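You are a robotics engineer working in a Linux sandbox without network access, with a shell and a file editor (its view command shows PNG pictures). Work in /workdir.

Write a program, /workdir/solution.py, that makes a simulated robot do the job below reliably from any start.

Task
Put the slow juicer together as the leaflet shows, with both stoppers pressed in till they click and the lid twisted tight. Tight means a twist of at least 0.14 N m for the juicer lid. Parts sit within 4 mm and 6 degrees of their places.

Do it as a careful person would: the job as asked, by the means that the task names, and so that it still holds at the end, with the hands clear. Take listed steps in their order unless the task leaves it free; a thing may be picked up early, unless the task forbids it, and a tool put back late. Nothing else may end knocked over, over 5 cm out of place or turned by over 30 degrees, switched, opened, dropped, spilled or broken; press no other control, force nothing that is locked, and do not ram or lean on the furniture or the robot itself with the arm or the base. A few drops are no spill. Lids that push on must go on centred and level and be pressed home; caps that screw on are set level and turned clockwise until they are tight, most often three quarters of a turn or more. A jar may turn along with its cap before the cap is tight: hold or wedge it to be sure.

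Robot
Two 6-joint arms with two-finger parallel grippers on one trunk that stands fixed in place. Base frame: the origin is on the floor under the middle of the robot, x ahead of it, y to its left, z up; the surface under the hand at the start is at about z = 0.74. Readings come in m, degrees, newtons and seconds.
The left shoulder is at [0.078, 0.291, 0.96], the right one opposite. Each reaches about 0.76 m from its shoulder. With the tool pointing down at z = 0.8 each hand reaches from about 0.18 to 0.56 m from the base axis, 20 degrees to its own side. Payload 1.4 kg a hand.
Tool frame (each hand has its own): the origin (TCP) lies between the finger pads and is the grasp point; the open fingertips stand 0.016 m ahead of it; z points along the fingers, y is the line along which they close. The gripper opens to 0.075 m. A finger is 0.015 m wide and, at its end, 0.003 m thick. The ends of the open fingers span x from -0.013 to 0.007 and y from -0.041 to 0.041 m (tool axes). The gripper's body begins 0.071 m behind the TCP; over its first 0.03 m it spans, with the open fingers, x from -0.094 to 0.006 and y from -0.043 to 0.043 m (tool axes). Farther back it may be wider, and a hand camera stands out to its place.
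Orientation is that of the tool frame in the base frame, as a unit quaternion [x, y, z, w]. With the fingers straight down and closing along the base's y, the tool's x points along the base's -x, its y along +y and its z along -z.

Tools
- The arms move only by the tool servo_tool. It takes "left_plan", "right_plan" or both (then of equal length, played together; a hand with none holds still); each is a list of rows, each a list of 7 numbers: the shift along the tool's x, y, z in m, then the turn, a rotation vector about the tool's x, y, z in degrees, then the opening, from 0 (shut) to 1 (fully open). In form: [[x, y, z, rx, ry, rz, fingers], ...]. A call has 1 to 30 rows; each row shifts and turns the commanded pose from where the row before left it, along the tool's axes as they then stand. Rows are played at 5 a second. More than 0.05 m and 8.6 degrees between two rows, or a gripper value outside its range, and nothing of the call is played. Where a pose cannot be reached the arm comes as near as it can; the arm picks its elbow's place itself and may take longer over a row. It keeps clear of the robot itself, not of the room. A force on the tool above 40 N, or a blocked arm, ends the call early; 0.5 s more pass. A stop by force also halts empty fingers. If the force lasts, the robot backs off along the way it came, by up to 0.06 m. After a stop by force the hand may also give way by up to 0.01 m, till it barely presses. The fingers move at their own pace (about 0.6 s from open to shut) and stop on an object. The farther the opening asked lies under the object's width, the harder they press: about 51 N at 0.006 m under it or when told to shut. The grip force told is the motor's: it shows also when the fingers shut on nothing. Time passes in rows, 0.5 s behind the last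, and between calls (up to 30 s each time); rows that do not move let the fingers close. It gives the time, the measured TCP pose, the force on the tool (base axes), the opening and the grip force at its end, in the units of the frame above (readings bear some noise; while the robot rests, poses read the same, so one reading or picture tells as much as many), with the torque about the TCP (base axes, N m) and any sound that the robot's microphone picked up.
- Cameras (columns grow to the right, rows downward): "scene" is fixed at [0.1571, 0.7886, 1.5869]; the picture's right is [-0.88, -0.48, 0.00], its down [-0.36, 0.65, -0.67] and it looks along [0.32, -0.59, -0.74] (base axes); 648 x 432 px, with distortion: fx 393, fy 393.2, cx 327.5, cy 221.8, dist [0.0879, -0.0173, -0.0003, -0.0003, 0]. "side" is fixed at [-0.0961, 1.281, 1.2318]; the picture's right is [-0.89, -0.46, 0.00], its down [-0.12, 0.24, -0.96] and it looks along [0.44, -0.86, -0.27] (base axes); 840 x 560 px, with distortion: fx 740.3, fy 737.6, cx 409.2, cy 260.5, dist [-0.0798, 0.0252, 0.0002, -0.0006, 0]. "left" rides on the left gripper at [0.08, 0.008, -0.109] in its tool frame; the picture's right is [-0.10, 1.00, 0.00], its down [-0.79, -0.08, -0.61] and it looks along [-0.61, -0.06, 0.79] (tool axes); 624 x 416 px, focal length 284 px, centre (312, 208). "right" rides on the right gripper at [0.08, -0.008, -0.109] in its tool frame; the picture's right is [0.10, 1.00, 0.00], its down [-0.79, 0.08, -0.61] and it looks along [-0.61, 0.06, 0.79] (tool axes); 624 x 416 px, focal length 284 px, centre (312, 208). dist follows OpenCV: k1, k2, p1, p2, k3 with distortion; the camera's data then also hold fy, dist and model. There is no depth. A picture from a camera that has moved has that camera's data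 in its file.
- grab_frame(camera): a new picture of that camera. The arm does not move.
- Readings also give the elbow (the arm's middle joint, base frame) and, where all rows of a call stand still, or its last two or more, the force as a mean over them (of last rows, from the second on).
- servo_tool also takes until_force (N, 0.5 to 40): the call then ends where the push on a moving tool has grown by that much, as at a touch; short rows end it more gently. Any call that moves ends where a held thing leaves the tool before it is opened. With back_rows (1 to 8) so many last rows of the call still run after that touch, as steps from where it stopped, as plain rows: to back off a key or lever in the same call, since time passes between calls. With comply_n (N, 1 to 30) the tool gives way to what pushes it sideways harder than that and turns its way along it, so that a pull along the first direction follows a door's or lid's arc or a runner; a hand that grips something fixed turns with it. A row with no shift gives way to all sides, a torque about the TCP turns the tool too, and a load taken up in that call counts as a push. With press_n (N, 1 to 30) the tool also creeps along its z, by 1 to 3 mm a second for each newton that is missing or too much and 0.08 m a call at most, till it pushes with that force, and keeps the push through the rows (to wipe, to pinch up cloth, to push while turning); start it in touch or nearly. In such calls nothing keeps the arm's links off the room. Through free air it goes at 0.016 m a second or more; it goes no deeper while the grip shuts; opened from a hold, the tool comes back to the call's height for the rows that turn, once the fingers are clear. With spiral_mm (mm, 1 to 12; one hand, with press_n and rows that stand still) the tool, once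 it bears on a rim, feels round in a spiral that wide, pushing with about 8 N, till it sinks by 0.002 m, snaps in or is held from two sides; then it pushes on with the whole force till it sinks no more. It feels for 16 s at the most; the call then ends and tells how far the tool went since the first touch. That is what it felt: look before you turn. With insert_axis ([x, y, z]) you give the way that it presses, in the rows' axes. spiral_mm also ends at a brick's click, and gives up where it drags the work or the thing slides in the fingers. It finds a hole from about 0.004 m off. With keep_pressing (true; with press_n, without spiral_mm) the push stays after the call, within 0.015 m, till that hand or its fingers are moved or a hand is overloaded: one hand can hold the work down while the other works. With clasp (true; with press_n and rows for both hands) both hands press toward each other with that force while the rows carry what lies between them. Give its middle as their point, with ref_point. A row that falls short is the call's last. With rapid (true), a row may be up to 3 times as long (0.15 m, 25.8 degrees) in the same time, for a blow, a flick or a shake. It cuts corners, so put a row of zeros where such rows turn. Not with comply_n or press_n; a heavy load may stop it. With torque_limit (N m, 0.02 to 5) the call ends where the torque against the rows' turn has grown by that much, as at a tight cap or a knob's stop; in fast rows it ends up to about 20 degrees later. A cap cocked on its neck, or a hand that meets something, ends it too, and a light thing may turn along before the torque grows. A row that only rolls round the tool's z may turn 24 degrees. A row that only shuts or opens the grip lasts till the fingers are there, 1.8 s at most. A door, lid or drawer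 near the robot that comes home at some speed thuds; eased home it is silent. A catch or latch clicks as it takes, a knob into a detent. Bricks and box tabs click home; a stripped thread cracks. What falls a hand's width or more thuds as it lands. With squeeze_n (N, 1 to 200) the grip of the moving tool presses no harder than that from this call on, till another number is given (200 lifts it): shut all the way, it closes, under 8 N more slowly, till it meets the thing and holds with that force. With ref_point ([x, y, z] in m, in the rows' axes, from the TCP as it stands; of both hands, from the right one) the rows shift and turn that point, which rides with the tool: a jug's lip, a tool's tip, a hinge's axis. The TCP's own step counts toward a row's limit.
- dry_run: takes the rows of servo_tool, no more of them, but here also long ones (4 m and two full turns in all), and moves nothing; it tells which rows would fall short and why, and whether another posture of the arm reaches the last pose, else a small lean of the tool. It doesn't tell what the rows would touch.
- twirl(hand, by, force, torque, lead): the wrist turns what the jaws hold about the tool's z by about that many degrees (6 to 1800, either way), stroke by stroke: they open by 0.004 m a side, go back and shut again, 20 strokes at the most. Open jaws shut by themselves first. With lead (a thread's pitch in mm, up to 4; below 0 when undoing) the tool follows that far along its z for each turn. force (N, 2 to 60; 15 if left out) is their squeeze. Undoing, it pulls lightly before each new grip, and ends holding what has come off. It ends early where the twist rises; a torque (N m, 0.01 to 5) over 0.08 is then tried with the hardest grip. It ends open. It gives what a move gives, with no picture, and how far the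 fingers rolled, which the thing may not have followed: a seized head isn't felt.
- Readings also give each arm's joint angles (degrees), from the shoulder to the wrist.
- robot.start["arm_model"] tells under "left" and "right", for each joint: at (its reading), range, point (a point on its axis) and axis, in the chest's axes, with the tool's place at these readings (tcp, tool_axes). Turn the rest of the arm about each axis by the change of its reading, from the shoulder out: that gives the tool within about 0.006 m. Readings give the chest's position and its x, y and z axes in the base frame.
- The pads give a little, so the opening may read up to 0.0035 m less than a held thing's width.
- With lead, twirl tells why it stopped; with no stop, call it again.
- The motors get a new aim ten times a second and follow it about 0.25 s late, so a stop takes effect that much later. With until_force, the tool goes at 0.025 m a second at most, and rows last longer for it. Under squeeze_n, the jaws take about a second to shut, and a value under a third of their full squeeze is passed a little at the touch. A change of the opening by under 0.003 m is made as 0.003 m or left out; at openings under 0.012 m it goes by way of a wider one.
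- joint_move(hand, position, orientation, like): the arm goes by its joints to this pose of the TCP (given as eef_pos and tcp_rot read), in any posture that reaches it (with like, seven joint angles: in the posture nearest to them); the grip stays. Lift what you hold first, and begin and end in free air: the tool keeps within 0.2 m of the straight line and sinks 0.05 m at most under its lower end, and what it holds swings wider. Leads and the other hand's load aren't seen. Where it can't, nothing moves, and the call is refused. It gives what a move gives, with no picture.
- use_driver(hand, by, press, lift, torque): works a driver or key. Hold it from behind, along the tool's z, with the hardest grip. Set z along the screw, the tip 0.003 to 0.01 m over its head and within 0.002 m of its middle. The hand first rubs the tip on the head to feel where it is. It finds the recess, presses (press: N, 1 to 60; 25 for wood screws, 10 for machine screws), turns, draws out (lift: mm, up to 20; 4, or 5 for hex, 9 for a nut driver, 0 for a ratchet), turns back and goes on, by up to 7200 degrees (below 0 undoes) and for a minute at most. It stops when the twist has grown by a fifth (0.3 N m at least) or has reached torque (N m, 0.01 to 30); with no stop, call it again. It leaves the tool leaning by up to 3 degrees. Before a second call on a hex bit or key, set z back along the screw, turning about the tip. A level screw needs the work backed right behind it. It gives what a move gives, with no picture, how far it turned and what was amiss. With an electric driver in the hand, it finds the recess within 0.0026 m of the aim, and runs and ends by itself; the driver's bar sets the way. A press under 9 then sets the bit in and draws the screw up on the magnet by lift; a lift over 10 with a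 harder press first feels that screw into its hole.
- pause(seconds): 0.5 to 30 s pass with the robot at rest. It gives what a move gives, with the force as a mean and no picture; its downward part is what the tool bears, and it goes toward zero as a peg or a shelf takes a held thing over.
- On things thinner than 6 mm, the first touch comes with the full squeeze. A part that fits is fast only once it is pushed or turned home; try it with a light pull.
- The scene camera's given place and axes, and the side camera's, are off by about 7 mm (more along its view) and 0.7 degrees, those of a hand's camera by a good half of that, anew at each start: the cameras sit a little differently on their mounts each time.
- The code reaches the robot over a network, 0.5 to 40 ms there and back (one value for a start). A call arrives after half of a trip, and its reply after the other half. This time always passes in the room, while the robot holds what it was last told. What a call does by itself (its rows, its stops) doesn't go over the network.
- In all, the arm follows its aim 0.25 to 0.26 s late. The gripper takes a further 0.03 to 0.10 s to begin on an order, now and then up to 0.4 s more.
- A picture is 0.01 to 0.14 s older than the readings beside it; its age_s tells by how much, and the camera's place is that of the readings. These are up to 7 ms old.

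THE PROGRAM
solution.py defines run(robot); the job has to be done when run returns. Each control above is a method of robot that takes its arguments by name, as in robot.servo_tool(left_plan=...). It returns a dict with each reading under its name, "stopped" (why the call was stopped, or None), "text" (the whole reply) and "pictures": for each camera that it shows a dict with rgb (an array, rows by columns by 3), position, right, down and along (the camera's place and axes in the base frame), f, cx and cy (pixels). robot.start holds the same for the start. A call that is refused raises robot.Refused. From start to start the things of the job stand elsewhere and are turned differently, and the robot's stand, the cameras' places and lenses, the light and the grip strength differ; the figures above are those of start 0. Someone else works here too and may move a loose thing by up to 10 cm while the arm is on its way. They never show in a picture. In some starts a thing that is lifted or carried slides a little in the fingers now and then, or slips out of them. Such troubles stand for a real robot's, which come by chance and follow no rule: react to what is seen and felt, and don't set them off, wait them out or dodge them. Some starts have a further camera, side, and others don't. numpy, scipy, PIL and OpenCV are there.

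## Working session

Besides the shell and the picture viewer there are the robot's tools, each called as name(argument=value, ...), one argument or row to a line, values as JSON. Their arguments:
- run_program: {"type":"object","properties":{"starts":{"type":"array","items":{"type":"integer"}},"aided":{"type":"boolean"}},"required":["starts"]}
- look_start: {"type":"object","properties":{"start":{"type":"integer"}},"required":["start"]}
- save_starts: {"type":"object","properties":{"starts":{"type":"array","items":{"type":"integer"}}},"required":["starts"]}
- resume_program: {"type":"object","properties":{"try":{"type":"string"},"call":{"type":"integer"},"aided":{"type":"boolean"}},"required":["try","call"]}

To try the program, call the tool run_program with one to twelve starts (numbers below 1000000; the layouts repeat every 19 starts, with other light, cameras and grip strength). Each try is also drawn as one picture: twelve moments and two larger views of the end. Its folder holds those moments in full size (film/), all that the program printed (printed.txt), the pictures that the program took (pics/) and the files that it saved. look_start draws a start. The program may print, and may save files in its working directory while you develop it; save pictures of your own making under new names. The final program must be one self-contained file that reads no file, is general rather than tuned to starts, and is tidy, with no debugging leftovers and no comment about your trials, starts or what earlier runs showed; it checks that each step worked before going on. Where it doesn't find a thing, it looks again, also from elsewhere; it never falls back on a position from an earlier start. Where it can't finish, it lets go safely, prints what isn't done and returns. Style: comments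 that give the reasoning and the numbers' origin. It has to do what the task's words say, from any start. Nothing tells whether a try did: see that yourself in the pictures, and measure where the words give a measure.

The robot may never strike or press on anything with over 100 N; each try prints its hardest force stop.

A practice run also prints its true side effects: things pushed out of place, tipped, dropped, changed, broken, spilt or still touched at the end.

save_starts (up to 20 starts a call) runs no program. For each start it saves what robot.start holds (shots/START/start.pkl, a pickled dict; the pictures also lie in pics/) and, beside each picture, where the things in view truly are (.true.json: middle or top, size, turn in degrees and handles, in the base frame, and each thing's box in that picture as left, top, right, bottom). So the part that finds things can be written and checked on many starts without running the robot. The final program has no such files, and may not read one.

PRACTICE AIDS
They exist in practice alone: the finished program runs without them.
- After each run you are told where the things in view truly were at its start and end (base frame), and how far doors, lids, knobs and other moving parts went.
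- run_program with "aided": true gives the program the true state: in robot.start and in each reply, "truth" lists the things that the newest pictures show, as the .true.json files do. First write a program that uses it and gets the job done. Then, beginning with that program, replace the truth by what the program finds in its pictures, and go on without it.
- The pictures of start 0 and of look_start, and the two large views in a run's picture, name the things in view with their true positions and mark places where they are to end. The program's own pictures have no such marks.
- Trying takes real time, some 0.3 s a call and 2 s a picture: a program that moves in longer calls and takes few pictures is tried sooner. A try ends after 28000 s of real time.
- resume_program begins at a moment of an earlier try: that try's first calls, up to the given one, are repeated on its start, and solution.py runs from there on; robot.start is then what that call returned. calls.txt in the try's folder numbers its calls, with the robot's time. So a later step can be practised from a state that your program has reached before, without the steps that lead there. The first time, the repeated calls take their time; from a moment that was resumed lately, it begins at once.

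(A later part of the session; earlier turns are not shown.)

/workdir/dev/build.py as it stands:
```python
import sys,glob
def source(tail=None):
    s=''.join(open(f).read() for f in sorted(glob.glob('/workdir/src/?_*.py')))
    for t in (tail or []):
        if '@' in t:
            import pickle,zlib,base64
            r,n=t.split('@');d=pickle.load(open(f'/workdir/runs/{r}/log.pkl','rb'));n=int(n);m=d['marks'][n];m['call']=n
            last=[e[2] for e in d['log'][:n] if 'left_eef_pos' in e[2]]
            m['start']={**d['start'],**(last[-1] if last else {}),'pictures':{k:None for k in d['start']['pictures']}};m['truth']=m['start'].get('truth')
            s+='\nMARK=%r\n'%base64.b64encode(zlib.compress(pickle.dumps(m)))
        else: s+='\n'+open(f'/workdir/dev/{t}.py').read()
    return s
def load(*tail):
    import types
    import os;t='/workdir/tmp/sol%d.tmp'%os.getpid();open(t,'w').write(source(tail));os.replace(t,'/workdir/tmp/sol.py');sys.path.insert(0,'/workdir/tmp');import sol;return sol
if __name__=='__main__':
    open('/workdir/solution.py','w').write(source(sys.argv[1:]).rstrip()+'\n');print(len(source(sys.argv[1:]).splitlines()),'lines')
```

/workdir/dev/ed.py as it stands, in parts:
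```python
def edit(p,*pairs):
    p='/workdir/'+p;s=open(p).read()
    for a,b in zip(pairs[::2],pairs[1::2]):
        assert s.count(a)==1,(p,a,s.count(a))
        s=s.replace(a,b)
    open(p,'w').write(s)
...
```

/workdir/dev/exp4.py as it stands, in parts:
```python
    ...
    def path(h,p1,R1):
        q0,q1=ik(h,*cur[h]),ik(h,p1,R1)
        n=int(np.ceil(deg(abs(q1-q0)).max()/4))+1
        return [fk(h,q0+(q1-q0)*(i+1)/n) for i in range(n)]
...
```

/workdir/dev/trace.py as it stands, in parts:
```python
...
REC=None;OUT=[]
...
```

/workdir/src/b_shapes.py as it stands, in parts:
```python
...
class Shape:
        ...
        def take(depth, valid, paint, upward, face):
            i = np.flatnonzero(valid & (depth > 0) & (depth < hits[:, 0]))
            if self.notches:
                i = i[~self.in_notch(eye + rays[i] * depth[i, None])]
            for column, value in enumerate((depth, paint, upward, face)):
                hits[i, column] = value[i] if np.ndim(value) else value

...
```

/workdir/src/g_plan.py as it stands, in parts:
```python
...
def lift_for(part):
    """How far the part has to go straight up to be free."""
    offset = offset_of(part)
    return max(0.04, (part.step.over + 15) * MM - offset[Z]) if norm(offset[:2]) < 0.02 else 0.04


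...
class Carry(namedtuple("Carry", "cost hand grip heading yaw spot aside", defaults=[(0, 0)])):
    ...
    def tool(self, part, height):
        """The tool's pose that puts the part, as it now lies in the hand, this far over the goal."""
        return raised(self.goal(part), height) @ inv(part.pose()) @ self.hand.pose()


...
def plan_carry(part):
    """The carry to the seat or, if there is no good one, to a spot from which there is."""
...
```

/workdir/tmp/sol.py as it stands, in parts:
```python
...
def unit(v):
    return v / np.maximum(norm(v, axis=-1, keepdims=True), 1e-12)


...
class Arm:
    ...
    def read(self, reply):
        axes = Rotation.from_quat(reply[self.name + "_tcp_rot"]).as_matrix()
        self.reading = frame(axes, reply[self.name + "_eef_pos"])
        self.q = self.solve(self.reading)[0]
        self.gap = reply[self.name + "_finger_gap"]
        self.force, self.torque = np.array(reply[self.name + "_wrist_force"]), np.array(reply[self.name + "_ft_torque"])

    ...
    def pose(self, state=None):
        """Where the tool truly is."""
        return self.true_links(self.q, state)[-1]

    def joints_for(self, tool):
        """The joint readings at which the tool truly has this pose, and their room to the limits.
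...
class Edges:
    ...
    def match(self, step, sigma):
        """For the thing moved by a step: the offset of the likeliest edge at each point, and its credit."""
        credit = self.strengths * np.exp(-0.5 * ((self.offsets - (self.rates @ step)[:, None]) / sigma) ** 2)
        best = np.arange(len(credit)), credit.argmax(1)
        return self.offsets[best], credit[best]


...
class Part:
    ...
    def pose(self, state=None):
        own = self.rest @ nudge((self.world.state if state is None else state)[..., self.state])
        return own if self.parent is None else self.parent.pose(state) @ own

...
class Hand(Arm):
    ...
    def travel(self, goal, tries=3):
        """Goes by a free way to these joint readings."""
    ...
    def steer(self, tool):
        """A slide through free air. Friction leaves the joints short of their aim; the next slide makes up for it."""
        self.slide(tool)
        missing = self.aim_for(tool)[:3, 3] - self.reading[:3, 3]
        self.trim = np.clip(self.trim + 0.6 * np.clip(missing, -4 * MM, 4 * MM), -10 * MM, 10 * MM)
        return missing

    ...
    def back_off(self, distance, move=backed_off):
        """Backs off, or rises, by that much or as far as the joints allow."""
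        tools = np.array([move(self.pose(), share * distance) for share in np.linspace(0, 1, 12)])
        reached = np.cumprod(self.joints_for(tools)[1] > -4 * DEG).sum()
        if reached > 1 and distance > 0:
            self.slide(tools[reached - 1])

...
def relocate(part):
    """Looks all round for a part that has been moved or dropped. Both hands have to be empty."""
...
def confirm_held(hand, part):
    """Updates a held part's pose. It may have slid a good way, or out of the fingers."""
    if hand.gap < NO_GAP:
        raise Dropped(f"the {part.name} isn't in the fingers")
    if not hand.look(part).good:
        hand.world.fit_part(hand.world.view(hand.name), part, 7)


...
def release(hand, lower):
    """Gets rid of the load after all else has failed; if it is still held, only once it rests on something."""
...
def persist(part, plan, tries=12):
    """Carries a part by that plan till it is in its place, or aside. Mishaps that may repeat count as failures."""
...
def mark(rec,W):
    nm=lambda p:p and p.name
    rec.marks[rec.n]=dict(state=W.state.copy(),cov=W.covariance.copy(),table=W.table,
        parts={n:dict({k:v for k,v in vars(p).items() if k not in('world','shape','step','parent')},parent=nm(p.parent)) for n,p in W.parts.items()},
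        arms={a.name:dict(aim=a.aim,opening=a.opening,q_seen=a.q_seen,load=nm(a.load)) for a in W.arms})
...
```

run_program(
  starts=[272,273,274,275,276,277],
  aided=true,
)

```text
start 272: the program ran to its end; ended at 772 s after 587 calls; force stops 0; side effects: none; picture: runs/082_start272/film.png
truly, at the start (base frame, m): juicer base middle [0.576, 0.033, 0.818], turned -91.0 degrees; juice cup middle [0.443, -0.534, 0.783], turned -170.0 degrees; pulp cup middle [0.36, 0.111, 0.783], turned -91.0 degrees; cup sieve middle [0.315, -0.059, 0.752], turned -167.0 degrees; juicer bowl middle [0.642, 0.364, 0.769], turned 32.0 degrees; shaft seal middle [0.324, 0.234, 0.744], turned 161.0 degrees; wiper cage middle [0.421, 0.222, 0.773], turned -91.0 degrees; juicing screen middle [0.385, 0.356, 0.779], turned -26.0 degrees; auger middle [0.43, -0.047, 0.784], turned -174.0 degrees; hopper middle [0.658, -0.494, 0.762], turned -163.0 degrees; pusher middle [0.348, -0.333, 0.788], turned -80.0 degrees; spout stopper middle [0.394, 0.045, 0.75], turned 42.0 degrees; spout stopper middle [0.407, -0.367, 0.75], turned -1.0 degrees; juicer lid middle [0.563, -0.188, 0.792], turned -93.0 degrees
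truly, at the end (base frame, m): juicer base middle [0.551, 0.036, 0.818], turned -80.0 degrees; juice cup middle [0.567, -0.059, 0.795], turned -71.0 degrees; pulp cup middle [0.535, 0.133, 0.795], turned -111.0 degrees; cup sieve middle [0.567, -0.059, 0.836], turned -147.0 degrees; juicer bowl middle [0.551, 0.037, 0.894], turned -81.0 degrees; wiper cage middle [0.551, 0.037, 0.902], turned -81.0 degrees; juicing screen middle [0.55, 0.036, 0.908], turned -65.0 degrees; auger middle [0.551, 0.036, 0.921], turned 168.0 degrees; hopper middle [0.551, 0.036, 1.027], turned -120.0 degrees; pusher middle [0.55, 0.037, 1.019], turned -41.0 degrees; spout stopper middle [0.563, -0.042, 0.896], turned 7.0 degrees; juicer lid middle [0.551, 0.037, 0.967], turned 106.0 degrees
<pulled 65 [553.8 40.4]> pulcup juicup sie bow (cag-) (cag-) sea [240 the cage isn't where it was] (cag-) <sought 263 cage at[392.> (cag+) cag scr aug pulsto x juisto lid hop pus
all seated | calls 587 real 968 cpu 130

start 273: the program ran to its end; ended at 631 s after 500 calls; force stops 0; side effects: none; picture: runs/082_start273/film.png
truly, at the start (base frame, m): juicer base middle [0.555, 0.076, 0.818], turned -99.0 degrees; juice cup middle [0.385, -0.375, 0.783], turned -148.0 degrees; pulp cup middle [0.379, 0.2, 0.783], turned 104.0 degrees; cup sieve middle [0.389, 0.096, 0.752], turned 16.0 degrees; juicer bowl middle [0.597, 0.425, 0.769], turned -113.0 degrees; shaft seal middle [0.431, 0.009, 0.744], turned 71.0 degrees; wiper cage middle [0.363, 0.328, 0.773], turned -107.0 degrees; juicing screen middle [0.372, 0.502, 0.779], turned -151.0 degrees; auger middle [0.409, -0.091, 0.784], turned 83.0 degrees; hopper middle [0.592, -0.372, 0.762], turned -36.0 degrees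; pusher middle [0.445, -0.255, 0.788], turned -8.0 degrees; spout stopper middle [0.316, 0.024, 0.75], turned -146.0 degrees; spout stopper middle [0.301, 0.12, 0.75], turned -37.0 degrees; juicer lid middle [0.599, -0.185, 0.792], turned -78.0 degrees
truly, at the end (base frame, m): juicer base middle [0.555, 0.076, 0.818], turned -99.0 degrees; juice cup middle [0.541, -0.02, 0.795], turned -87.0 degrees; pulp cup middle [0.57, 0.173, 0.795], turned 55.0 degrees; cup sieve middle [0.541, -0.021, 0.836], turned 17.0 degrees; juicer bowl middle [0.556, 0.077, 0.894], turned -99.0 degrees; wiper cage middle [0.556, 0.076, 0.902], turned -101.0 degrees; juicing screen middle [0.557, 0.076, 0.908], turned 149.0 degrees; auger middle [0.555, 0.076, 0.921], turned 89.0 degrees; hopper middle [0.556, 0.077, 1.027], turned -3.0 degrees; pusher middle [0.555, 0.077, 1.019], turned 32.0 degrees; spout stopper middle [0.543, -0.002, 0.896], turned -145.0 degrees; juicer lid middle [0.556, 0.077, 0.967], turned 112.0 degrees
pulcup juicup sie bow sea cag scr aug pulsto juisto lid hop pus
all seated | calls 500 real 886 cpu 92

start 274: the program ran to its end; ended at 727 s after 574 calls; force stops 0; side effects: none; picture: runs/082_start274/film.png
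truly, at the start (base frame, m): juicer base middle [0.456, 0.019, 0.818], turned -65.0 degrees; juice cup middle [0.344, -0.51, 0.783], turned 75.0 degrees; pulp cup middle [0.259, 0.089, 0.783], turned -17.0 degrees; cup sieve middle [0.255, -0.06, 0.752], turned -23.0 degrees; juicer bowl middle [0.59, 0.328, 0.769], turned -89.0 degrees; shaft seal middle [0.216, 0.021, 0.744], turned 12.0 degrees; wiper cage middle [0.252, 0.265, 0.773], turned 131.0 degrees; juicing screen middle [0.421, 0.32, 0.779], turned 70.0 degrees; auger middle [0.394, -0.393, 0.784], turned -71.0 degrees; hopper middle [0.521, -0.418, 0.762], turned -48.0 degrees; pusher middle [0.249, -0.227, 0.788], turned -7.0 degrees; spout stopper middle [0.184, -0.056, 0.75], turned -20.0 degrees; spout stopper middle [0.225, -0.409, 0.75], turned -111.0 degrees; juicer lid middle [0.414, -0.248, 0.792], turned 77.0 degrees
truly, at the end (base frame, m): juicer base middle [0.456, 0.019, 0.818], turned -65.0 degrees; juice cup middle [0.497, -0.07, 0.795], turned -160.0 degrees; pulp cup middle [0.415, 0.107, 0.795], turned -1.0 degrees; cup sieve middle [0.498, -0.07, 0.836], turned 12.0 degrees; juicer bowl middle [0.456, 0.02, 0.894], turned -66.0 degrees; wiper cage middle [0.457, 0.02, 0.902], turned 114.0 degrees; juicing screen middle [0.457, 0.02, 0.908], turned 32.0 degrees; auger middle [0.456, 0.019, 0.921], turned -61.0 degrees; hopper middle [0.457, 0.021, 1.027], turned -2.0 degrees; pusher middle [0.456, 0.02, 1.019], turned 39.0 degrees; spout stopper middle [0.489, -0.053, 0.896], turned 54.0 degrees; spout stopper middle [0.423, 0.093, 0.896], turned 73.0 degrees; juicer lid middle [0.456, 0.02, 0.967], turned -80.0 degrees
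pulcup (cag-) juicup sie bow sea? sea cag scr aug pulsto juisto? juisto lid hop pus
all seated | calls 574 real 963 cpu 114

start 275: the program ran to its end; ended at 840 s after 644 calls; force stops 0; side effects: none; picture: runs/082_start275/film.png
truly, at the start (base frame, m): juicer base middle [0.57, -0.01, 0.818], turned -90.0 degrees; juice cup middle [0.56, -0.396, 0.783], turned -105.0 degrees; pulp cup middle [0.751, 0.002, 0.783], turned 51.0 degrees; cup sieve middle [0.416, 0.004, 0.752], turned 71.0 degrees; juicer bowl middle [0.739, 0.33, 0.769], turned 42.0 degrees; shaft seal middle [0.402, -0.34, 0.744], turned -1.0 degrees; wiper cage middle [0.429, 0.241, 0.773], turned -107.0 degrees; juicing screen middle [0.451, 0.371, 0.779], turned -80.0 degrees; auger middle [0.418, -0.12, 0.784], turned 9.0 degrees; hopper middle [0.414, -0.235, 0.762], turned -35.0 degrees; pusher middle [0.369, -0.404, 0.788], turned 49.0 degrees; spout stopper middle [0.454, -0.407, 0.75], turned 59.0 degrees; spout stopper middle [0.539, -0.256, 0.75], turned -150.0 degrees; juicer lid middle [0.656, -0.27, 0.792], turned -6.0 degrees
truly, at the end (base frame, m): juicer base middle [0.558, -0.034, 0.818], turned -104.0 degrees; juice cup middle [0.536, -0.128, 0.795], turned -49.0 degrees; pulp cup middle [0.583, 0.061, 0.795], turned -12.0 degrees; cup sieve middle [0.536, -0.127, 0.836], turned 76.0 degrees; juicer bowl middle [0.559, -0.033, 0.894], turned -105.0 degrees; wiper cage middle [0.56, -0.033, 0.902], turned -105.0 degrees; juicing screen middle [0.56, -0.034, 0.908], turned -135.0 degrees; auger middle [0.558, -0.034, 0.921], turned -37.0 degrees; hopper middle [0.559, -0.033, 1.027], turned -27.0 degrees; pusher middle [0.56, -0.032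, 1.019], turned 134.0 degrees; spout stopper middle [0.58, 0.044, 0.896], turned 94.0 degrees; spout stopper middle [0.539, -0.11, 0.896], turned -106.0 degrees; juicer lid middle [0.559, -0.033, 0.967], turned -161.0 degrees
<pulled 67 [549.1 -20.5]> (bas+) [75 the base has been moved] <pulled 112 [553.6 -37.6]> pulcup juicup sie bow? bow sea cag scr aug pulsto? pulsto juisto lid hop pus
OFF sieve[-3.   1.2 -0. ] t0 y0; pusher[-2.4  1.5 -0. ] t0 y0 | calls 644 real 1068 cpu 135

start 276: the program ran to its end; ended at 778 s after 629 calls; force stops 0; side effects: none; picture: runs/082_start276/film.png
truly, at the start (base frame, m): juicer base middle [0.549, 0.17, 0.818], turned 5.0 degrees; juice cup middle [0.407, -0.197, 0.783], turned -62.0 degrees; pulp cup middle [0.318, 0.246, 0.783], turned -34.0 degrees; cup sieve middle [0.344, 0.061, 0.752], turned -75.0 degrees; juicer bowl middle [0.53, 0.393, 0.769], turned -171.0 degrees; shaft seal middle [0.366, -0.106, 0.744], turned 148.0 degrees; wiper cage middle [0.33, 0.37, 0.773], turned 70.0 degrees; juicing screen middle [0.334, 0.601, 0.779], turned -145.0 degrees; auger middle [0.405, -0.358, 0.784], turned -77.0 degrees; hopper middle [0.548, -0.307, 0.762], turned -163.0 degrees; pusher middle [0.374, -0.03, 0.788], turned -5.0 degrees; spout stopper middle [0.555, 0.052, 0.75], turned -156.0 degrees; spout stopper middle [0.476, 0.017, 0.75], turned 45.0 degrees; juicer lid middle [0.533, -0.141, 0.792], turned 14.0 degrees
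truly, at the end (base frame, m): juicer base middle [0.512, 0.179, 0.818], turned 3.0 degrees; juice cup middle [0.611, 0.183, 0.795], turned -47.0 degrees; pulp cup middle [0.414, 0.173, 0.795], turned -32.0 degrees; cup sieve middle [0.611, 0.183, 0.836], turned -37.0 degrees; juicer bowl middle [0.513, 0.179, 0.894], turned 2.0 degrees; wiper cage middle [0.512, 0.178, 0.902], turned 2.0 degrees; juicing screen middle [0.513, 0.178, 0.908], turned 146.0 degrees; auger middle [0.512, 0.179, 0.922], turned 6.0 degrees; hopper middle [0.513, 0.179, 1.027], turned -112.0 degrees; pusher middle [0.513, 0.179, 1.019], turned 26.0 degrees; spout stopper middle [0.433, 0.176, 0.896], turned -164.0 degrees; spout stopper middle [0.592, 0.181, 0.896], turned 76.0 degrees; juicer lid middle [0.513, 0.179, 0.967], turned -125.0 degrees
(jui-) <pulled 74 [508.9 180.> (jui+) pulcup juicup sie bow? bow sea cag scr aug? aug pulsto juisto lid [530 the hopper isn't where it was] (hop+) hop? hop pus
all seated | calls 629 real 1000 cpu 128

start 277: the program ran to its end; ended at 630 s after 513 calls; force stops 0; side effects: none; picture: runs/082_start277/film.png
truly, at the start (base frame, m): juicer base middle [0.501, 0.04, 0.818], turned -89.0 degrees; juice cup middle [0.355, -0.394, 0.783], turned -177.0 degrees; pulp cup middle [0.367, 0.052, 0.783], turned -112.0 degrees; cup sieve middle [0.373, -0.115, 0.752], turned 153.0 degrees; juicer bowl middle [0.577, 0.321, 0.769], turned -111.0 degrees; shaft seal middle [0.282, 0.148, 0.744], turned 118.0 degrees; wiper cage middle [0.342, 0.299, 0.773], turned -119.0 degrees; juicing screen middle [0.376, 0.461, 0.779], turned -4.0 degrees; auger middle [0.301, -0.22, 0.784], turned 60.0 degrees; hopper middle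 [0.564, -0.391, 0.762], turned 162.0 degrees; pusher middle [0.275, -0.052, 0.788], turned -124.0 degrees; spout stopper middle [0.388, -0.201, 0.75], turned -2.0 degrees; spout stopper middle [0.271, -0.118, 0.75], turned -99.0 degrees; juicer lid middle [0.541, -0.208, 0.792], turned 24.0 degrees
truly, at the end (base frame, m): juicer base middle [0.501, 0.04, 0.818], turned -89.0 degrees; juice cup middle [0.504, -0.057, 0.795], turned -95.0 degrees; cup sieve middle [0.503, -0.057, 0.836], turned -176.0 degrees; juicer bowl middle [0.501, 0.041, 0.894], turned -90.0 degrees; wiper cage middle [0.501, 0.041, 0.902], turned -91.0 degrees; juicing screen middle [0.501, 0.04, 0.908], turned -65.0 degrees; auger middle [0.502, 0.04, 0.922], turned 85.0 degrees; hopper middle [0.502, 0.041, 1.027], turned -158.0 degrees; pusher middle [0.502, 0.04, 1.019], turned -83.0 degrees; spout stopper middle [0.502, -0.039, 0.896], turned -89.0 degrees; juicer lid middle [0.501, 0.041, 0.967], turned -135.0 degrees
pulcup (cag+) juicup sie bow (cag-) sea cag scr aug pulsto juisto lid hop pus
all seated | calls 513 real 867 cpu 94
```

```bash
cd /workdir; python3 - <<'E'
import sys;sys.path.insert(0,'dev')
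from ed import *
edit('src/g_plan.py','MM - offset[Z]) if norm(offset[:2]) < 0.02 else 0.04','MM - offset[Z]) if norm(offset[:2]) < 0.04 else 0.04')
E
cat > dev/exp19.py <<'E'
# lets the seal fall into the bowl, beside the shaft
def resumed(W):
    part=W.parts['seal'];c=plan_carry(part);take(part,c);h=c.hand
    h.back_off(.04,raised);confirm_held(h,part);h.travel(h.joints_for(c.tool(part,.07))[0]);confirm_held(h,part)
    d=unit(h.pose()[:2,Z])*.024;c=c._replace(aside=tuple(d))
    h.steer(c.tool(part,.05));h.steer(c.tool(part,.022));confirm_held(h,part)
    release(h,False);relocate(part);mark(REC,W)
    persist(part,plan_carry)
E
python3 dev/build.py aid rec trace exp19 071_start216@160
```

```text
2497 lines
```

resume_program(
  try="071_start216",
  call=160,
  aided=true,
)

```text
start 216: the program ran to its end; ended at 348 s after 101 calls; force stops 0; side effects: none; picture: runs/083_start216/film.png
truly, at the start (base frame, m): juicer base middle [0.555, 0.076, 0.818], turned -99.0 degrees; juice cup middle [0.386, -0.375, 0.783], turned -148.0 degrees; pulp cup middle [0.379, 0.2, 0.783], turned 104.0 degrees; cup sieve middle [0.389, 0.096, 0.752], turned 16.0 degrees; juicer bowl middle [0.597, 0.425, 0.769], turned -113.0 degrees; shaft seal middle [0.431, 0.009, 0.744], turned 71.0 degrees; wiper cage middle [0.363, 0.328, 0.773], turned -107.0 degrees; juicing screen middle [0.371, 0.502, 0.779], turned -151.0 degrees; auger middle [0.409, -0.091, 0.784], turned 83.0 degrees; hopper middle [0.592, -0.372, 0.762], turned -36.0 degrees; pusher middle [0.445, -0.255, 0.788], turned -8.0 degrees; spout stopper middle [0.316, 0.024, 0.75], turned -146.0 degrees; spout stopper middle [0.301, 0.12, 0.75], turned -37.0 degrees; juicer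 lid middle [0.599, -0.185, 0.792], turned -78.0 degrees
truly, at the end (base frame, m): juicer base middle [0.555, 0.076, 0.818], turned -99.0 degrees; juice cup middle [0.542, -0.02, 0.795], turned -83.0 degrees; pulp cup middle [0.57, 0.173, 0.795], turned 55.0 degrees; cup sieve middle [0.54, -0.021, 0.836], turned 17.0 degrees; juicer bowl middle [0.555, 0.076, 0.894], turned -98.0 degrees; shaft seal middle [0.555, 0.076, 0.873], turned 80.0 degrees; wiper cage middle [0.363, 0.328, 0.773], turned -107.0 degrees; juicing screen middle [0.371, 0.502, 0.779], turned -151.0 degrees; auger middle [0.409, -0.091, 0.784], turned 83.0 degrees; hopper middle [0.592, -0.372, 0.762], turned -36.0 degrees; pusher middle [0.445, -0.255, 0.788], turned -8.0 degrees; spout stopper middle [0.316, 0.024, 0.75], turned -146.0 degrees; spout stopper middle [0.301, 0.12, 0.75], turned -37.0 degrees; juicer lid middle [0.599, -0.185, 0.792], turned -78.0 degrees; juicer leaflet middle [0.836, -0.133, 0.873], turned -94.0 degrees
<sought 194 seal off[20.8> sea? sea
OFF cage[-218.9 -229.1 -129. ] t0 y-8; screen[-392.  -248.4 -129. ] t0 y0; auger[ 187.8 -118.1 -137. ] t0 y0 | calls 261 real 177 cpu 27
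```

```bash
cd /workdir; cut -c1-160 runs/083_start216/trace.txt
```

```text
== 160 seal left tilt30 cost3.4 
    look 162 q0.77 n67 j-1 L1  at[433.  14.  -0.] err[-1  0 -1] foot0 tilt0 gap42.4
    look 166 q0.78 n72 j-1 L1  at[433.  14.  -0.] err[-1  0 -1] foot0 tilt0 gap42.4
    look 169 q0.73 n72 j-1 L1  at[433.  14.  -0.] err[-1  0 -1] foot0 tilt0 gap42.4
    held 173 q0.65 n46 j-1 L1  at[432.  14.  38.] err[ 0  0 -1] foot38 tilt0 gap25.0
    held 175 q0.62 n46 j-1 L1  off[ 2.5 -0.2 72.3] lean1 err[ 1  0 -1] foot202 tilt1 gap25.0
    held 178 q0.59 n41 j-1 L1  off[22.  -4.5 19.6] lean1 err[ 0  0 -1] foot149 tilt1 gap25.0
  sought 194 seal  off[20.8 -4.  -0.7] lean2 err[ 0 -1 -1] foot129 tilt0 lean2
  relocated 194 seal  off[20.8 -4.  -0.7] lean2 err[ 0 -1 -1] foot129 tilt0
== 194 seal left tilt40 cost13.6 via [360. -20.]
    look 196 q0.45 n39 j-1 L1  off[20.8 -3.9 -0.6] lean2 err[ 0 -1 -1] foot129 tilt0 gap42.9
    look 200 q0.82 n43 j-1 L0S  off[20.7 -3.8 -0.6] lean2 err[ 0 -1 -1] foot129 tilt0 gap42.9
    look 203 q0.72 n46 j-1 L0S  off[20.8 -3.8 -0.7] lean1 err[ 0 -1 -1] foot129 tilt0 gap42.9
    held 209 q0.54 n50 j-1 L1  off[16.9  0.4 64.5] lean6 err[-1  0 -1] foot190 tilt13 gap25.2
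    held 211 q0.55 n55 j-1 L1  at[361. -19.  36.] err[-2  2 -1] foot33 tilt7 gap25.2
    held 216 q0.56 n56 j-1 L1  at[360. -21.  11.] err[-3  2 -1] foot8 tilt5 gap25.2
    held 221 q0.56 n46 j-1 L1  at[360. -20.   0.] err[-3  2 -1] foot0 tilt0 gap25.2
  descend 221 True aside [0. 0.] F [-1.  2.  3.]
    seen 225 q0.72 n67 j-1 L1  at[361. -21.   0.] err[-2  0 -1] foot0 tilt0
  moved 225 seal False
== 225 seal left tilt30 cost3.1 
    look 227 q0.72 n67 j-1 L1  at[361. -21.   0.] err[-2  0 -1] foot0 tilt0 gap42.3
    look 231 q0.70 n72 j-1 L1  at[361. -21.   0.] err[-2  0 -1] foot0 tilt0 gap42.3
    look 234 q0.60 n74 j-1 L1  at[361. -21.   0.] err[-2  0 -1] foot0 tilt0 gap42.3
    held 238 q0.60 n50 j-1 L1  at[360. -21.  37.] err[-1  0 -1] foot37 tilt0 gap24.1
    held 240 q0.63 n48 j-1 L1  off[ 1.3 -1.  69.9] lean1 err[ 1  0 -2] foot200 tilt0 gap24.1
    held 245 q0.64 n49 j-1 L1  off[-1.  -0.2 34.8] lean1 err[ 0  0 -2] foot164 tilt2 gap24.1
    held 249 q0.56 n47 j-1 L1  off[ 0.2 -0.6 23.7] lean1 err[ 1 -1 -2] foot154 tilt1 gap24.1
  descend 249 True aside [0. 0.] F [0. 0. 3.]
  finished 257 True  off[-5.2  2.7 -9.8] lean2 err[ -5   3 -10] foot129 tilt0 F [ 0. -1. 25.] T [ 0.3 -0.6  0. ]
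    seen 261 q0.49 n56 j-1 L1  off[-0.4 -0.2 -0.4] lean1 err[ 0  0 -1] foot129 tilt0
  moved 261 seal True
```

```bash
cd /workdir; sed -i 's/d=unit(h.pose()\[:2,Z\])\*.024/d=unit((turn(Z,60*DEG)@h.pose())[:2,Z])*.031/' dev/exp19.py; python3 dev/build.py aid rec trace exp19 071_start216@160
```

```text
2497 lines
```

resume_program(
  try="071_start216",
  call=160,
  aided=true,
)

```text
start 216: the program ran to its end; ended at 471 s after 148 calls; force stops 0; side effects: none; picture: runs/084_start216/film.png
truly, at the start (base frame, m): juicer base middle [0.555, 0.076, 0.818], turned -99.0 degrees; juice cup middle [0.386, -0.375, 0.783], turned -148.0 degrees; pulp cup middle [0.379, 0.2, 0.783], turned 104.0 degrees; cup sieve middle [0.389, 0.096, 0.752], turned 16.0 degrees; juicer bowl middle [0.597, 0.425, 0.769], turned -113.0 degrees; shaft seal middle [0.431, 0.009, 0.744], turned 71.0 degrees; wiper cage middle [0.363, 0.328, 0.773], turned -107.0 degrees; juicing screen middle [0.371, 0.502, 0.779], turned -151.0 degrees; auger middle [0.409, -0.091, 0.784], turned 83.0 degrees; hopper middle [0.592, -0.372, 0.762], turned -36.0 degrees; pusher middle [0.445, -0.255, 0.788], turned -8.0 degrees; spout stopper middle [0.316, 0.024, 0.75], turned -146.0 degrees; spout stopper middle [0.301, 0.12, 0.75], turned -37.0 degrees; juicer lid middle [0.599, -0.185, 0.792], turned -78.0 degrees
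truly, at the end (base frame, m): juicer base middle [0.555, 0.076, 0.818], turned -99.0 degrees; juice cup middle [0.542, -0.02, 0.795], turned -83.0 degrees; pulp cup middle [0.57, 0.173, 0.795], turned 55.0 degrees; cup sieve middle [0.54, -0.021, 0.836], turned 17.0 degrees; juicer bowl middle [0.555, 0.076, 0.894], turned -98.0 degrees; shaft seal middle [0.555, 0.076, 0.873], turned 119.0 degrees; wiper cage middle [0.363, 0.328, 0.773], turned -107.0 degrees; juicing screen middle [0.371, 0.502, 0.779], turned -151.0 degrees; auger middle [0.409, -0.091, 0.784], turned 83.0 degrees; hopper middle [0.592, -0.372, 0.762], turned -36.0 degrees; pusher middle [0.445, -0.255, 0.788], turned -8.0 degrees; spout stopper middle [0.316, 0.024, 0.75], turned -146.0 degrees; spout stopper middle [0.301, 0.12, 0.75], turned -37.0 degrees; juicer lid middle [0.599, -0.185, 0.792], turned -78.0 degrees; juicer leaflet middle [0.836, -0.133, 0.873], turned -94.0 degrees
<sought 194 seal off[19.2> [194 no hand can take the seal to its place] [196 no hand can take the seal to its place] <sought 243 seal at[402.> sea? [256 a part has slipped out of the fingers] <sought 272 seal at[402.> sea
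OFF cage[-218.9 -229.1 -129. ] t0 y-8; screen[-392.  -248.4 -129. ] t0 y0; auger[ 187.8 -118.1 -137. ] t0 y0 | calls 308 real 291 cpu 63
```

```bash
cd /workdir; cut -c1-160 runs/084_start216/trace.txt | tail -n +7 | head -50
```

```text
    held 178 q0.48 n48 j-1 L1  off[19.1 22.8 20.6] lean1 err[ 0  0 -1] foot150 tilt1 gap24.3
  sought 194 seal  off[19.2 22.6 -0.8] lean2 err[ 0  0 -1] foot129 tilt0 lean2
  relocated 194 seal  off[19.2 22.6 -0.8] lean2 err[ 0  0 -1] foot129 tilt0
== 194 seal left tilt30 costinf 
  !! 194 take NoWay no hand can take the seal to its place
== 196 seal left tilt28 costinf 
  !! 196 take NoWay no hand can take the seal to its place
== 198 seal right tilt49 cost16.4 via [400.  80.]
    look 201 q0.38 n38 j-1 L1  off[19.6 22.5 -0.9] lean2 err[ 1  0 -2] foot129 tilt0 gap32.2
    look 205 q0.35 n36 j-1 L1  off[19.4 22.6 -0.7] lean1 err[ 1  0 -1] foot129 tilt0 gap32.2
    look 208 q0.67 n26 j-1 L0S  off[19.3 22.7 -0.7] lean1 err[ 0  0 -1] foot129 tilt0 gap32.2
    held 212 q0.52 n38 j-1 L1  off[19.8 22.3 70.8] lean1 err[ 0 -1 -1] foot200 tilt0 gap23.3
    held 214 q0.60 n38 j-1 L1  at[400.  79.  33.] err[-1  0 -2] foot33 tilt1 gap23.3
    held 219 q0.63 n39 j-1 L1  at[399.  79.  10.] err[-1  1 -2] foot9 tilt2 gap23.3
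    held 223 q0.56 n38 j-1 L1  at[400.  81.  -0.] err[-2  0 -2] foot0 tilt1 gap23.3
  descend 223 True aside [0. 0.] F [ 0. -1.  3.]
  sought 243 seal  at[402.  82.   0.] err[ 0  0 -1] foot0 tilt0 lean3
  relocated 243 seal  at[402.  82.   0.] err[ 0  0 -1] foot0 tilt0
  moved 243 seal False
== 243 seal left tilt29 cost4.8 
    look 246 q0.73 n65 j-1 L1  at[402.  82.   0.] err[-1  0 -1] foot0 tilt0 gap42.3
    look 250 q0.74 n72 j-1 L1  at[402.  82.  -0.] err[ 0  0 -2] foot0 tilt0 gap42.3
    look 253 q0.63 n75 j-1 L1  at[402.  82.  -0.] err[-1  0 -2] foot0 tilt0 gap42.3
   [256] stopped in row 5 (left hand): the held thing left the tool; the commanded pose is now the  
  !! 256 bring Dropped a part has slipped out of the fingers
  sought 272 seal  at[402.  81.  -0.] err[ 0  0 -1] foot0 tilt0 lean0
  relocated 272 seal  at[402.  81.  -0.] err[ 0  0 -1] foot0 tilt0
== 272 seal left tilt29 cost4.5 
    look 274 q0.76 n67 j-1 L1  at[402.  81.  -0.] err[-1  0 -1] foot0 tilt0 gap42.0
    look 278 q0.77 n72 j-1 L1  at[401.  81.  -0.] err[-1  0 -1] foot0 tilt0 gap42.0
    look 281 q0.70 n74 j-1 L1  at[401.  81.  -0.] err[-1  0 -1] foot0 tilt0 gap42.0
    held 285 q0.65 n46 j-1 L1  at[402.  82.  39.] err[-1  1 -1] foot38 tilt0 gap25.0
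    held 287 q0.64 n46 j-1 L1  off[ 2.   2.  71.7] lean0 err[-1  0 -1] foot201 tilt1 gap25.0
    held 292 q0.66 n46 j-1 L1  off[ 0.1 -0.1 37.2] lean0 err[-1  0 -1] foot166 tilt2 gap25.0
    held 296 q0.61 n44 j-1 L1  off[-0.4 -1.4 24.1] lean0 err[ 0  0 -2] foot153 tilt2 gap26.7
  descend 296 True aside [0. 0.] F [ 2. -1.  3.]
  finished 304 True  off[-6.4  2.3 -9.6] lean2 err[ -6   2 -10] foot129 tilt0 F [-1.  2. 22.] T [-1.8 -1.  -1.1]
    seen 308 q0.49 n54 j-1 L1  off[-0.3 -0.1 -0.5] lean1 err[ 0  0 -1] foot129 tilt0
  moved 308 seal True
```

```bash
cd /workdir; python3 - <<'E'
import glob,re,collections
n=0;C=collections.Counter();takes=collections.Counter()
for f in sorted(glob.glob('runs/0[3-9]*/trace.txt')):
    L=open(f).read().split('\n');part=None
    for i,l in enumerate(L):
        m=re.match(r'== \d+ (.*?) (left|right)',l)
        if m and 'costinf' not in l: part=m[1];takes[part]+=1
        if '!!' in l and 'Dropped' in l and 'FELL' not in l:
            nx=next((x for x in L[i+1:i+6] if 'sought' in x or 'reloc' in x or '!!' in x),'')
            pv=next((x for x in L[i-1::-1] if x.startswith('    held') or x.startswith('    look')),'')
            print(f[5:-10],part,'|',pv.split()[0],re.findall(r'(?:at|off)\[.*?\]',pv),'|',nx.strip()[:90]);C[part]+=1
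print(C);print(takes)
E
```

```text
032_start91 pulp stopper | held ['at[ 347. -349.   39.]'] | sought 458 pulp stopper  at[ 405. -273.   -0.] err[-5 -1 -1] foot0 tilt0 lean0
033_start108 cage | look ['at[480. 239.   0.]'] | sought 314 cage  at[481. 277.   0.] err[-1  1 -1] foot0 tilt0 lean0
034_start11 juice cup | look ['at[ 353. -393.    0.]'] | sought 103 juice cup  at[ 356. -370.    0.] err[ 0 -3 -1] foot0 tilt0 lean0
034_start11 juice stopper | look ['at[ 386. -199.   -0.]'] | sought 393 juice stopper  at[ 389. -203.   -0.] err[-1 -2 -1] foot0 tilt0 lean0
034_start14 cage | look ['at[372. 278.  -0.]'] | sought 223 cage  at[381. 236.  -0.] err[-1  0 -1] foot0 tilt0 lean0
034_start14 screen | look ['at[418. 470.  -0.]'] | sought 290 screen  at[453. 452.  28.] err[-2  1 -2] foot-31 tilt78 lean78
034_start14 pulp stopper | look ['at[ 418. -277.    0.]'] | sought 394 pulp stopper  at[ 504. -319.   -0.] err[ 1 -2 -3] foot-4 tilt90 lean0
034_start14 hopper | look ['at[ 552. -370.   -0.]'] | sought 812 hopper  at[ 545. -391.    0.] err[ 0 -2 -1] foot0 tilt0 lean0
034_start14 pusher | look ['at[ 294. -184.    0.]'] | sought 875 pusher  at[ 243. -207.   17.] err[ 0 -1 -2] foot-11 tilt84 lean84
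034_start4 pulp cup | held ['at[316. 108.  38.]'] | !! 122 seek Trouble the pulp cup is nowhere to be seen
034_start4 seal | look ['at[312. -86.  -0.]'] | sought 246 seal  at[ 333. -105.    0.] err[-1 -1 -4] foot-1 tilt169 lean0
034_start4 cage | look ['at[350. 254.   1.]'] | sought 313 cage  at[326. 243.   0.] err[ 0  1 -1] foot0 tilt0 lean0
034_start4 screen | look ['at[339. 418.  -0.]'] | sought 384 screen  at[344. 421.  29.] err[-1  2 -1] foot-23 tilt78 lean78
034_start4 auger | held ['at[ 486. -376.   36.]'] | !! 531 seek Trouble the auger is nowhere to be seen
034_start4 hopper | look ['at[ 266. -388.    0.]'] | sought 909 hopper  at[ 255. -395.    0.] err[-1 -2 -1] foot0 tilt0 lean0
034_start4 pusher | look ['at[277. -25.   0.]'] | !! 1024 seek Trouble the pusher is nowhere to be seen
034_start7 juice cup | look ['at[ 385. -378.    0.]'] | sought 144 juice cup  at[168. 585.  27.] err[-199  982    0] foot-7 tilt88 lean89
034_start7 cage | look ['at[364. 329.   0.]'] | sought 441 cage  at[323. 383.   0.] err[-1  0 -1] foot0 tilt0 lean0
034_start7 screen | look ['at[372. 504.  -0.]'] | sought 508 screen  at[363. 508.  29.] err[-1  2 -1] foot-23 tilt78 lean78
034_start7 hopper | look ['at[ 594. -374.   -0.]'] | sought 741 hopper  at[ 604. -414.   -0.] err[ 0 -1 -1] foot0 tilt0 lean0
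034_start7 pusher | look ['at[ 446. -256.    0.]'] | sought 806 pusher  at[ 469. -237.   15.] err[ 0 -1 -3] foot-10 tilt84 lean83
036_start17 pulp cup | look ['at[267.  21.  -0.]'] | sought 69 pulp cup  at[271. -23.  -0.] err[-1  0 -1] foot0 tilt0 lean0
036_start17 auger | look ['at[ 264. -136.   -0.]'] | !! 427 seek Trouble the auger is nowhere to be seen
036_start17 pulp stopper | look ['at[ 322. -439.   -0.]'] | sought 462 pulp stopper  at[ 491. -410.   13.] err[-2 -2 -2] foot-5 tilt90 lean98
036_start18 pulp cup | look ['at[270. 171.   0.]'] | sought 69 pulp cup  at[259. 139.  25.] err[ 0  1 -1] foot-14 tilt88 lean88
036_start18 juice cup | look ['at[ 247. -382.    0.]'] | sought 127 juice cup  at[ 249. -409.   24.] err[-5  0 -2] foot-14 tilt88 lean87
036_start18 screen | look ['at[323.  60.  -0.]'] | sought 629 screen  at[267.  35.  -0.] err[ 0  2 -1] foot0 tilt0 lean0
036_start18 auger | look ['at[355. -53.  -0.]'] | sought 739 auger  at[426.  12.  20.] err[-1  0 -1] foot-16 tilt78 lean79
036_start18 pusher | look ['at[ 350. -164.    0.]'] | sought 1021 pusher  at[ 613. -257.   77.] lean141
036_start2 pulp cup | look ['at[229.  69.  -0.]'] | sought 71 pulp cup  at[155.  56.  26.] err[-2 -2  0] foot-14 tilt88 lean88
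036_start2 juice cup | look ['at[ 336. -319.    0.]'] | sought 124 juice cup  at[ 347. -233.    0.] err[ 0 -2 -1] foot0 tilt0 lean0
036_start2 sieve | look ['at[ 391. -154.   -0.]'] | sought 188 sieve  at[ 378. -104.    0.] err[ 0 -1 -1] foot0 tilt0 lean0
036_start2 auger | look ['at[ 219. -224.   -0.]'] | sought 526 auger  at[ 232. -179.   47.] err[ 0 -2 -1] foot-29 tilt116 lean116
036_start2 pulp stopper | look ['at[ 238. -374.    0.]'] | sought 633 pulp stopper  at[ 275. -360.   20.] err[ 2 -6 -1] foot0 tilt180 lean162
036_start2 juice stopper | look ['at[ 287. -456.    0.]'] | sought 735 juice stopper  at[ 321. -419.   12.] err[ 2 -5 -1] foot-4 tilt90 lean90
036_start2 hopper | look ['at[ 414. -494.   -0.]'] | sought 923 hopper  at[ 403. -472.   22.] err[ 2 -5 -2] foot-25 tilt63 lean63
036_start4 pulp cup | look ['at[316. 108.  -0.]'] | sought 69 pulp cup  at[333.  14.  25.] err[ 0  0 -1] foot-11 tilt88 lean88
036_start4 juice cup | look ['at[ 265. -164.    0.]'] | sought 160 juice cup  at[ 267. -124.    0.] err[-1  0 -1] foot0 tilt0 lean0
036_start4 sieve | look ['at[ 337. -294.   -0.]'] | sought 219 sieve  at[ 354. -191.    0.] err[-1  0  0] foot0 tilt0 lean0
036_start4 auger | look ['at[ 492. -377.   -0.]'] | !! 468 seek Trouble the auger is nowhere to be seen
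036_start4 pulp stopper | look ['at[ 363. -119.   -0.]'] | sought 506 pulp stopper  at[391. -76.  -0.] err[-2 -1 -2] foot-8 tilt56 lean0
036_start4 juice stopper | look ['at[365. -73.  -0.]'] | sought 717 juice stopper  at[375.  12.  -0.] err[-1  0 -1] foot0 tilt0 lean0
036_start4 pusher | look ['at[285. -16.   0.]'] | sought 879 pusher  at[388.  30.  16.] err[ 0 -1 -2] foot-12 tilt84 lean84
037_start115 lid | look ['at[613. -66.  -0.]'] | sought 544 lid  at[610. -64.   0.] err[-1 -2 -1] foot0 tilt0 lean0
037_start115 hopper | held ['at[ 617. -299.   37.]'] | sought 636 hopper  at[620. -43.  -1.] err[-2 -2 -2] foot0 tilt0 lean0
039_start119 seal | held ['at[279. -99.  38.]'] | sought 307 seal  at[361. -22.  -0.] err[ 0  0 -1] foot0 tilt0 lean0
040_start122 seal | held ['at[212.  22.  39.]'] | sought 199 seal  at[197.   0.  -0.] err[-1  0 -2] foot0 tilt180 lean2
041_start134 pulp cup | look ['at[376. 240.   0.]'] | sought 158 pulp cup  at[374. 241.  -0.] err[ 1  1 -2] foot0 tilt0 lean0
041_start134 seal | held ['at[318. -91.  37.]'] | sought 362 seal  at[418.  24.   7.] err[ 0  0 -2] foot-1 tilt31 lean29
041_start136 sieve | look ['at[355.  73.  -0.]'] | sought 212 sieve  at[364.  68.  15.] err[-1  1 -2] foot-11 tilt54 lean54
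041_start145 pulp cup | held ['at[703. 136.  37.]'] | sought 68 pulp cup  off[-0.5 -2.2 -1.4] lean1 err[-1 -1 -2] foot12 tilt0 lean1
042_start134 seal | held ['at[319. -91.  36.]'] | !! 415 seek Trouble the seal is nowhere to be seen
044_start0 cage | held ['off[ 4.7  0.4 10.8]'] | sought 587 cage  off[ 0.1 -1.5  4.2] lean5 err[ 1  0 -1] foot128 tilt5 lean5
044_start0 cage | held ['off[-1.1 -1.3  7.4]'] | sought 1266 cage  off[ 0.3 -2.3  4.4] lean5 err[1 0 0] foot128 tilt5 lean5
044_start0 screen | held ['off[ 4.4 -2.4 14.1]'] | sought 2610 screen  off[ 4.6 -1.1  6.4] lean6 err[ 0  0 -1] foot129 tilt6 lean6
049_start153 bowl | look ['at[502. 301.  -0.]'] | sought 300 bowl  at[506. 302.  -0.] err[ 1  1 -1] foot0 tilt0 yaw est-82 true-81 lean0
049_start153 seal | look ['at[320. -95.   0.]'] | sought 361 seal  at[320. -95.  -0.] err[-1  1 -2] foot0 tilt0 lean0
049_start154 juice cup | held ['at[ 334. -316.   40.]'] | sought 107 juice cup  at[ 335. -309.   25.] err[ 2 -3 -1] foot-11 tilt88 lean87
049_start155 juice cup | held ['at[421.  22.  38.]'] | sought 184 juice cup  at[432.  22.   0.] err[ 0  1 -1] foot0 tilt0 lean3
055_start162 sieve | held ['at[338.  65.  38.]'] | sought 160 sieve  at[382.  62.  -0.] err[ 0 -1  0] foot0 tilt0 lean0
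055_start162 lid | held ['at[ 527. -137.   34.]'] | sought 518 lid  at[ 535. -153.   -0.] err[ 1 -2 -1] foot0 tilt0 lean0
057_start173 cage | held ['at[364. 179.  39.]'] | !! 468 seek Trouble the cage is nowhere to be seen
057_start174 juice stopper | held ['at[ 359. -133.   37.]'] | sought 459 juice stopper  at[315. -94.  13.] err[-1  0 -2] foot-5 tilt90 lean94
058_start173 cage | held ['at[365. 178.  39.]'] | sought 460 cage  at[351. 100.  71.] err[-1  0 -3] foot-3 tilt9 yaw est-57 true66 lean173
059_start178 bowl | held ['at[593. 430.  35.]'] | sought 158 bowl  at[588. 434.  -0.] err[ 0  1 -1] foot0 tilt0 yaw est-21 true-21 lean0
059_start178 bowl | held ['at[584. 436.  37.]'] | sought 189 bowl  at[585. 416.   0.] err[-1  2 -1] foot0 tilt0 yaw est-29 true-29 lean0
067_start201 cage | held ['at[337. 303.  38.]'] | sought 233 cage  at[430. 233.  -0.] err[-1  0 -1] foot0 tilt0 yaw est-12 true-12 lean0
067_start204 bowl | held ['at[681. 221.  34.]'] | sought 157 bowl  at[631. 361.  53.] err[-2  0 -1] foot-34 tilt90 yaw est-49 true-27 lean89
067_start206 bowl | held ['at[621. 474.  37.]'] | sought 161 bowl  at[491. 493.  -0.] err[-1  1 -1] foot0 tilt0 yaw est66 true66 lean0
067_start206 pusher | held ['at[262. -10.  40.]'] | sought 549 pusher  at[382. -12.  17.] err[ 0 -2 -2] foot-9 tilt84 lean85
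068_start203 pusher | look ['at[ 383. -414.    0.]'] | sought 595 pusher  at[ 384. -412.    0.] err[-2 -1 -1] foot0 tilt0 lean0
068_start207 seal | look ['at[ 613. -131.   -0.]'] | sought 220 seal  at[ 614. -131.   -2.] err[ 4  1 -4] foot0 tilt0 lean2
071_start216 lid | look ['at[ 601. -182.   -0.]'] | sought 398 lid  at[ 598. -179.   -0.] err[-1 -1 -1] foot0 tilt0 lean0
077_start251 bowl | look ['at[555. 316.  -0.]'] | sought 344 bowl  at[554. 314.  -1.] err[ 2  1 -2] foot0 tilt0 yaw est86 true86 lean0
077_start251 seal | held ['at[402. -14.  38.]'] | !! 523 seek Trouble the seal is nowhere to be seen
077_start251 screen | held ['off[ 3.  -6.8  6.6]'] | sought 1473 screen  off[-3.6 -4.3  5.2] lean8 err[ 1  0 -2] foot128 tilt8 lean8
084_start216 seal | look ['at[402.  82.  -0.]'] | sought 272 seal  at[402.  81.  -0.] err[ 0  0 -1] foot0 tilt0 lean0
Counter({'cage': 9, 'seal': 9, 'juice cup': 7, 'pusher': 7, 'pulp cup': 7, 'screen': 6, 'bowl': 6, 'pulp stopper': 5, 'hopper': 5, 'auger': 5, 'juice stopper': 4, 'sieve': 4, 'lid': 3})
Counter({'juice cup': 198, 'seal': 187, 'bowl': 182, 'pulp stopper': 169, 'pulp cup': 164, 'sieve': 153, 'hopper': 152, 'cage': 151, 'screen': 150, 'auger': 138, 'juice stopper': 137, 'pusher': 130, 'lid': 124})
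```

```bash
cd /workdir; python3 dev/build.py && cp solution.py tmp/final_d.py && awk 'length>120' solution.py | wc -l; python3 -m pyflakes solution.py 2>&1 | head; python3 -c "import ast;ast.parse(open('solution.py').read())"; grep -n -i "print(\|open(\|pickle\|truth\|trial\|earlier\|debug\|\bstarts\? [0-9]\|todo" solution.py; sed -n 1,40p solution.py; diff tmp/final_c.py solution.py | grep -c '^[<>]'
```

```text
2326 lines
0
python3.13: No module named pyflakes
105:def footprint(points):
196:        hull, middle, poses = footprint(np.r_[profile, profile * [-1, 1]])[:, 0], self.skin.mean(0), []
390:# The arms: geometry, and the errors that lie between their readings and the truth.
1556:    taken = [footprint(apply(pose, shape.skin)) for shape, pose in world.things(part)] + world.reserved
1782:    world.table = footprint(np.vstack([apply(part.pose(), part.shape.skin) for part in parts if part.step]))
2199:            world.reserved = [footprint(apply(base.pose() @ draw.moves, base.shape.skin).reshape(-1, 3))]
2323:        print(f"Giving up, as {trouble}. Not done:", ", ".join(name for name in STEPS if not world.parts[name].done))
"""Puts the slow juicer together in the leaflet's order.

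The arms' readings are off by millimetres and degrees, so all is done by sight: the parts' shapes are fitted to the
pictures, and each fit corrects both the part's pose and the arm's errors. A part counts as done once it is seen on
its seat, has clicked or is felt to be tight. One that is moved or slips is sought and taken again.
"""
from collections import namedtuple
from contextlib import suppress
from functools import cached_property, lru_cache
from itertools import chain, islice, product

import cv2
import numpy as np
from numpy.linalg import inv, norm
from scipy.sparse.csgraph import dijkstra
from scipy.spatial import cKDTree
from scipy.spatial.distance import cdist
from scipy.spatial.transform import Rotation

MM = 0.001
DEG = np.pi / 180
TABLE = 0.74  # height of the table top, from the task
X, Y, Z = 0, 1, 2


class Trouble(Exception):
    """A step didn't come out as it should."""


class Lost(Trouble):
    """A part isn't where it is thought to be."""


class Dropped(Lost):
    """A part has left the fingers."""


class NoWay(Trouble):
    """An arm can't get somewhere; it hasn't moved."""

26
```

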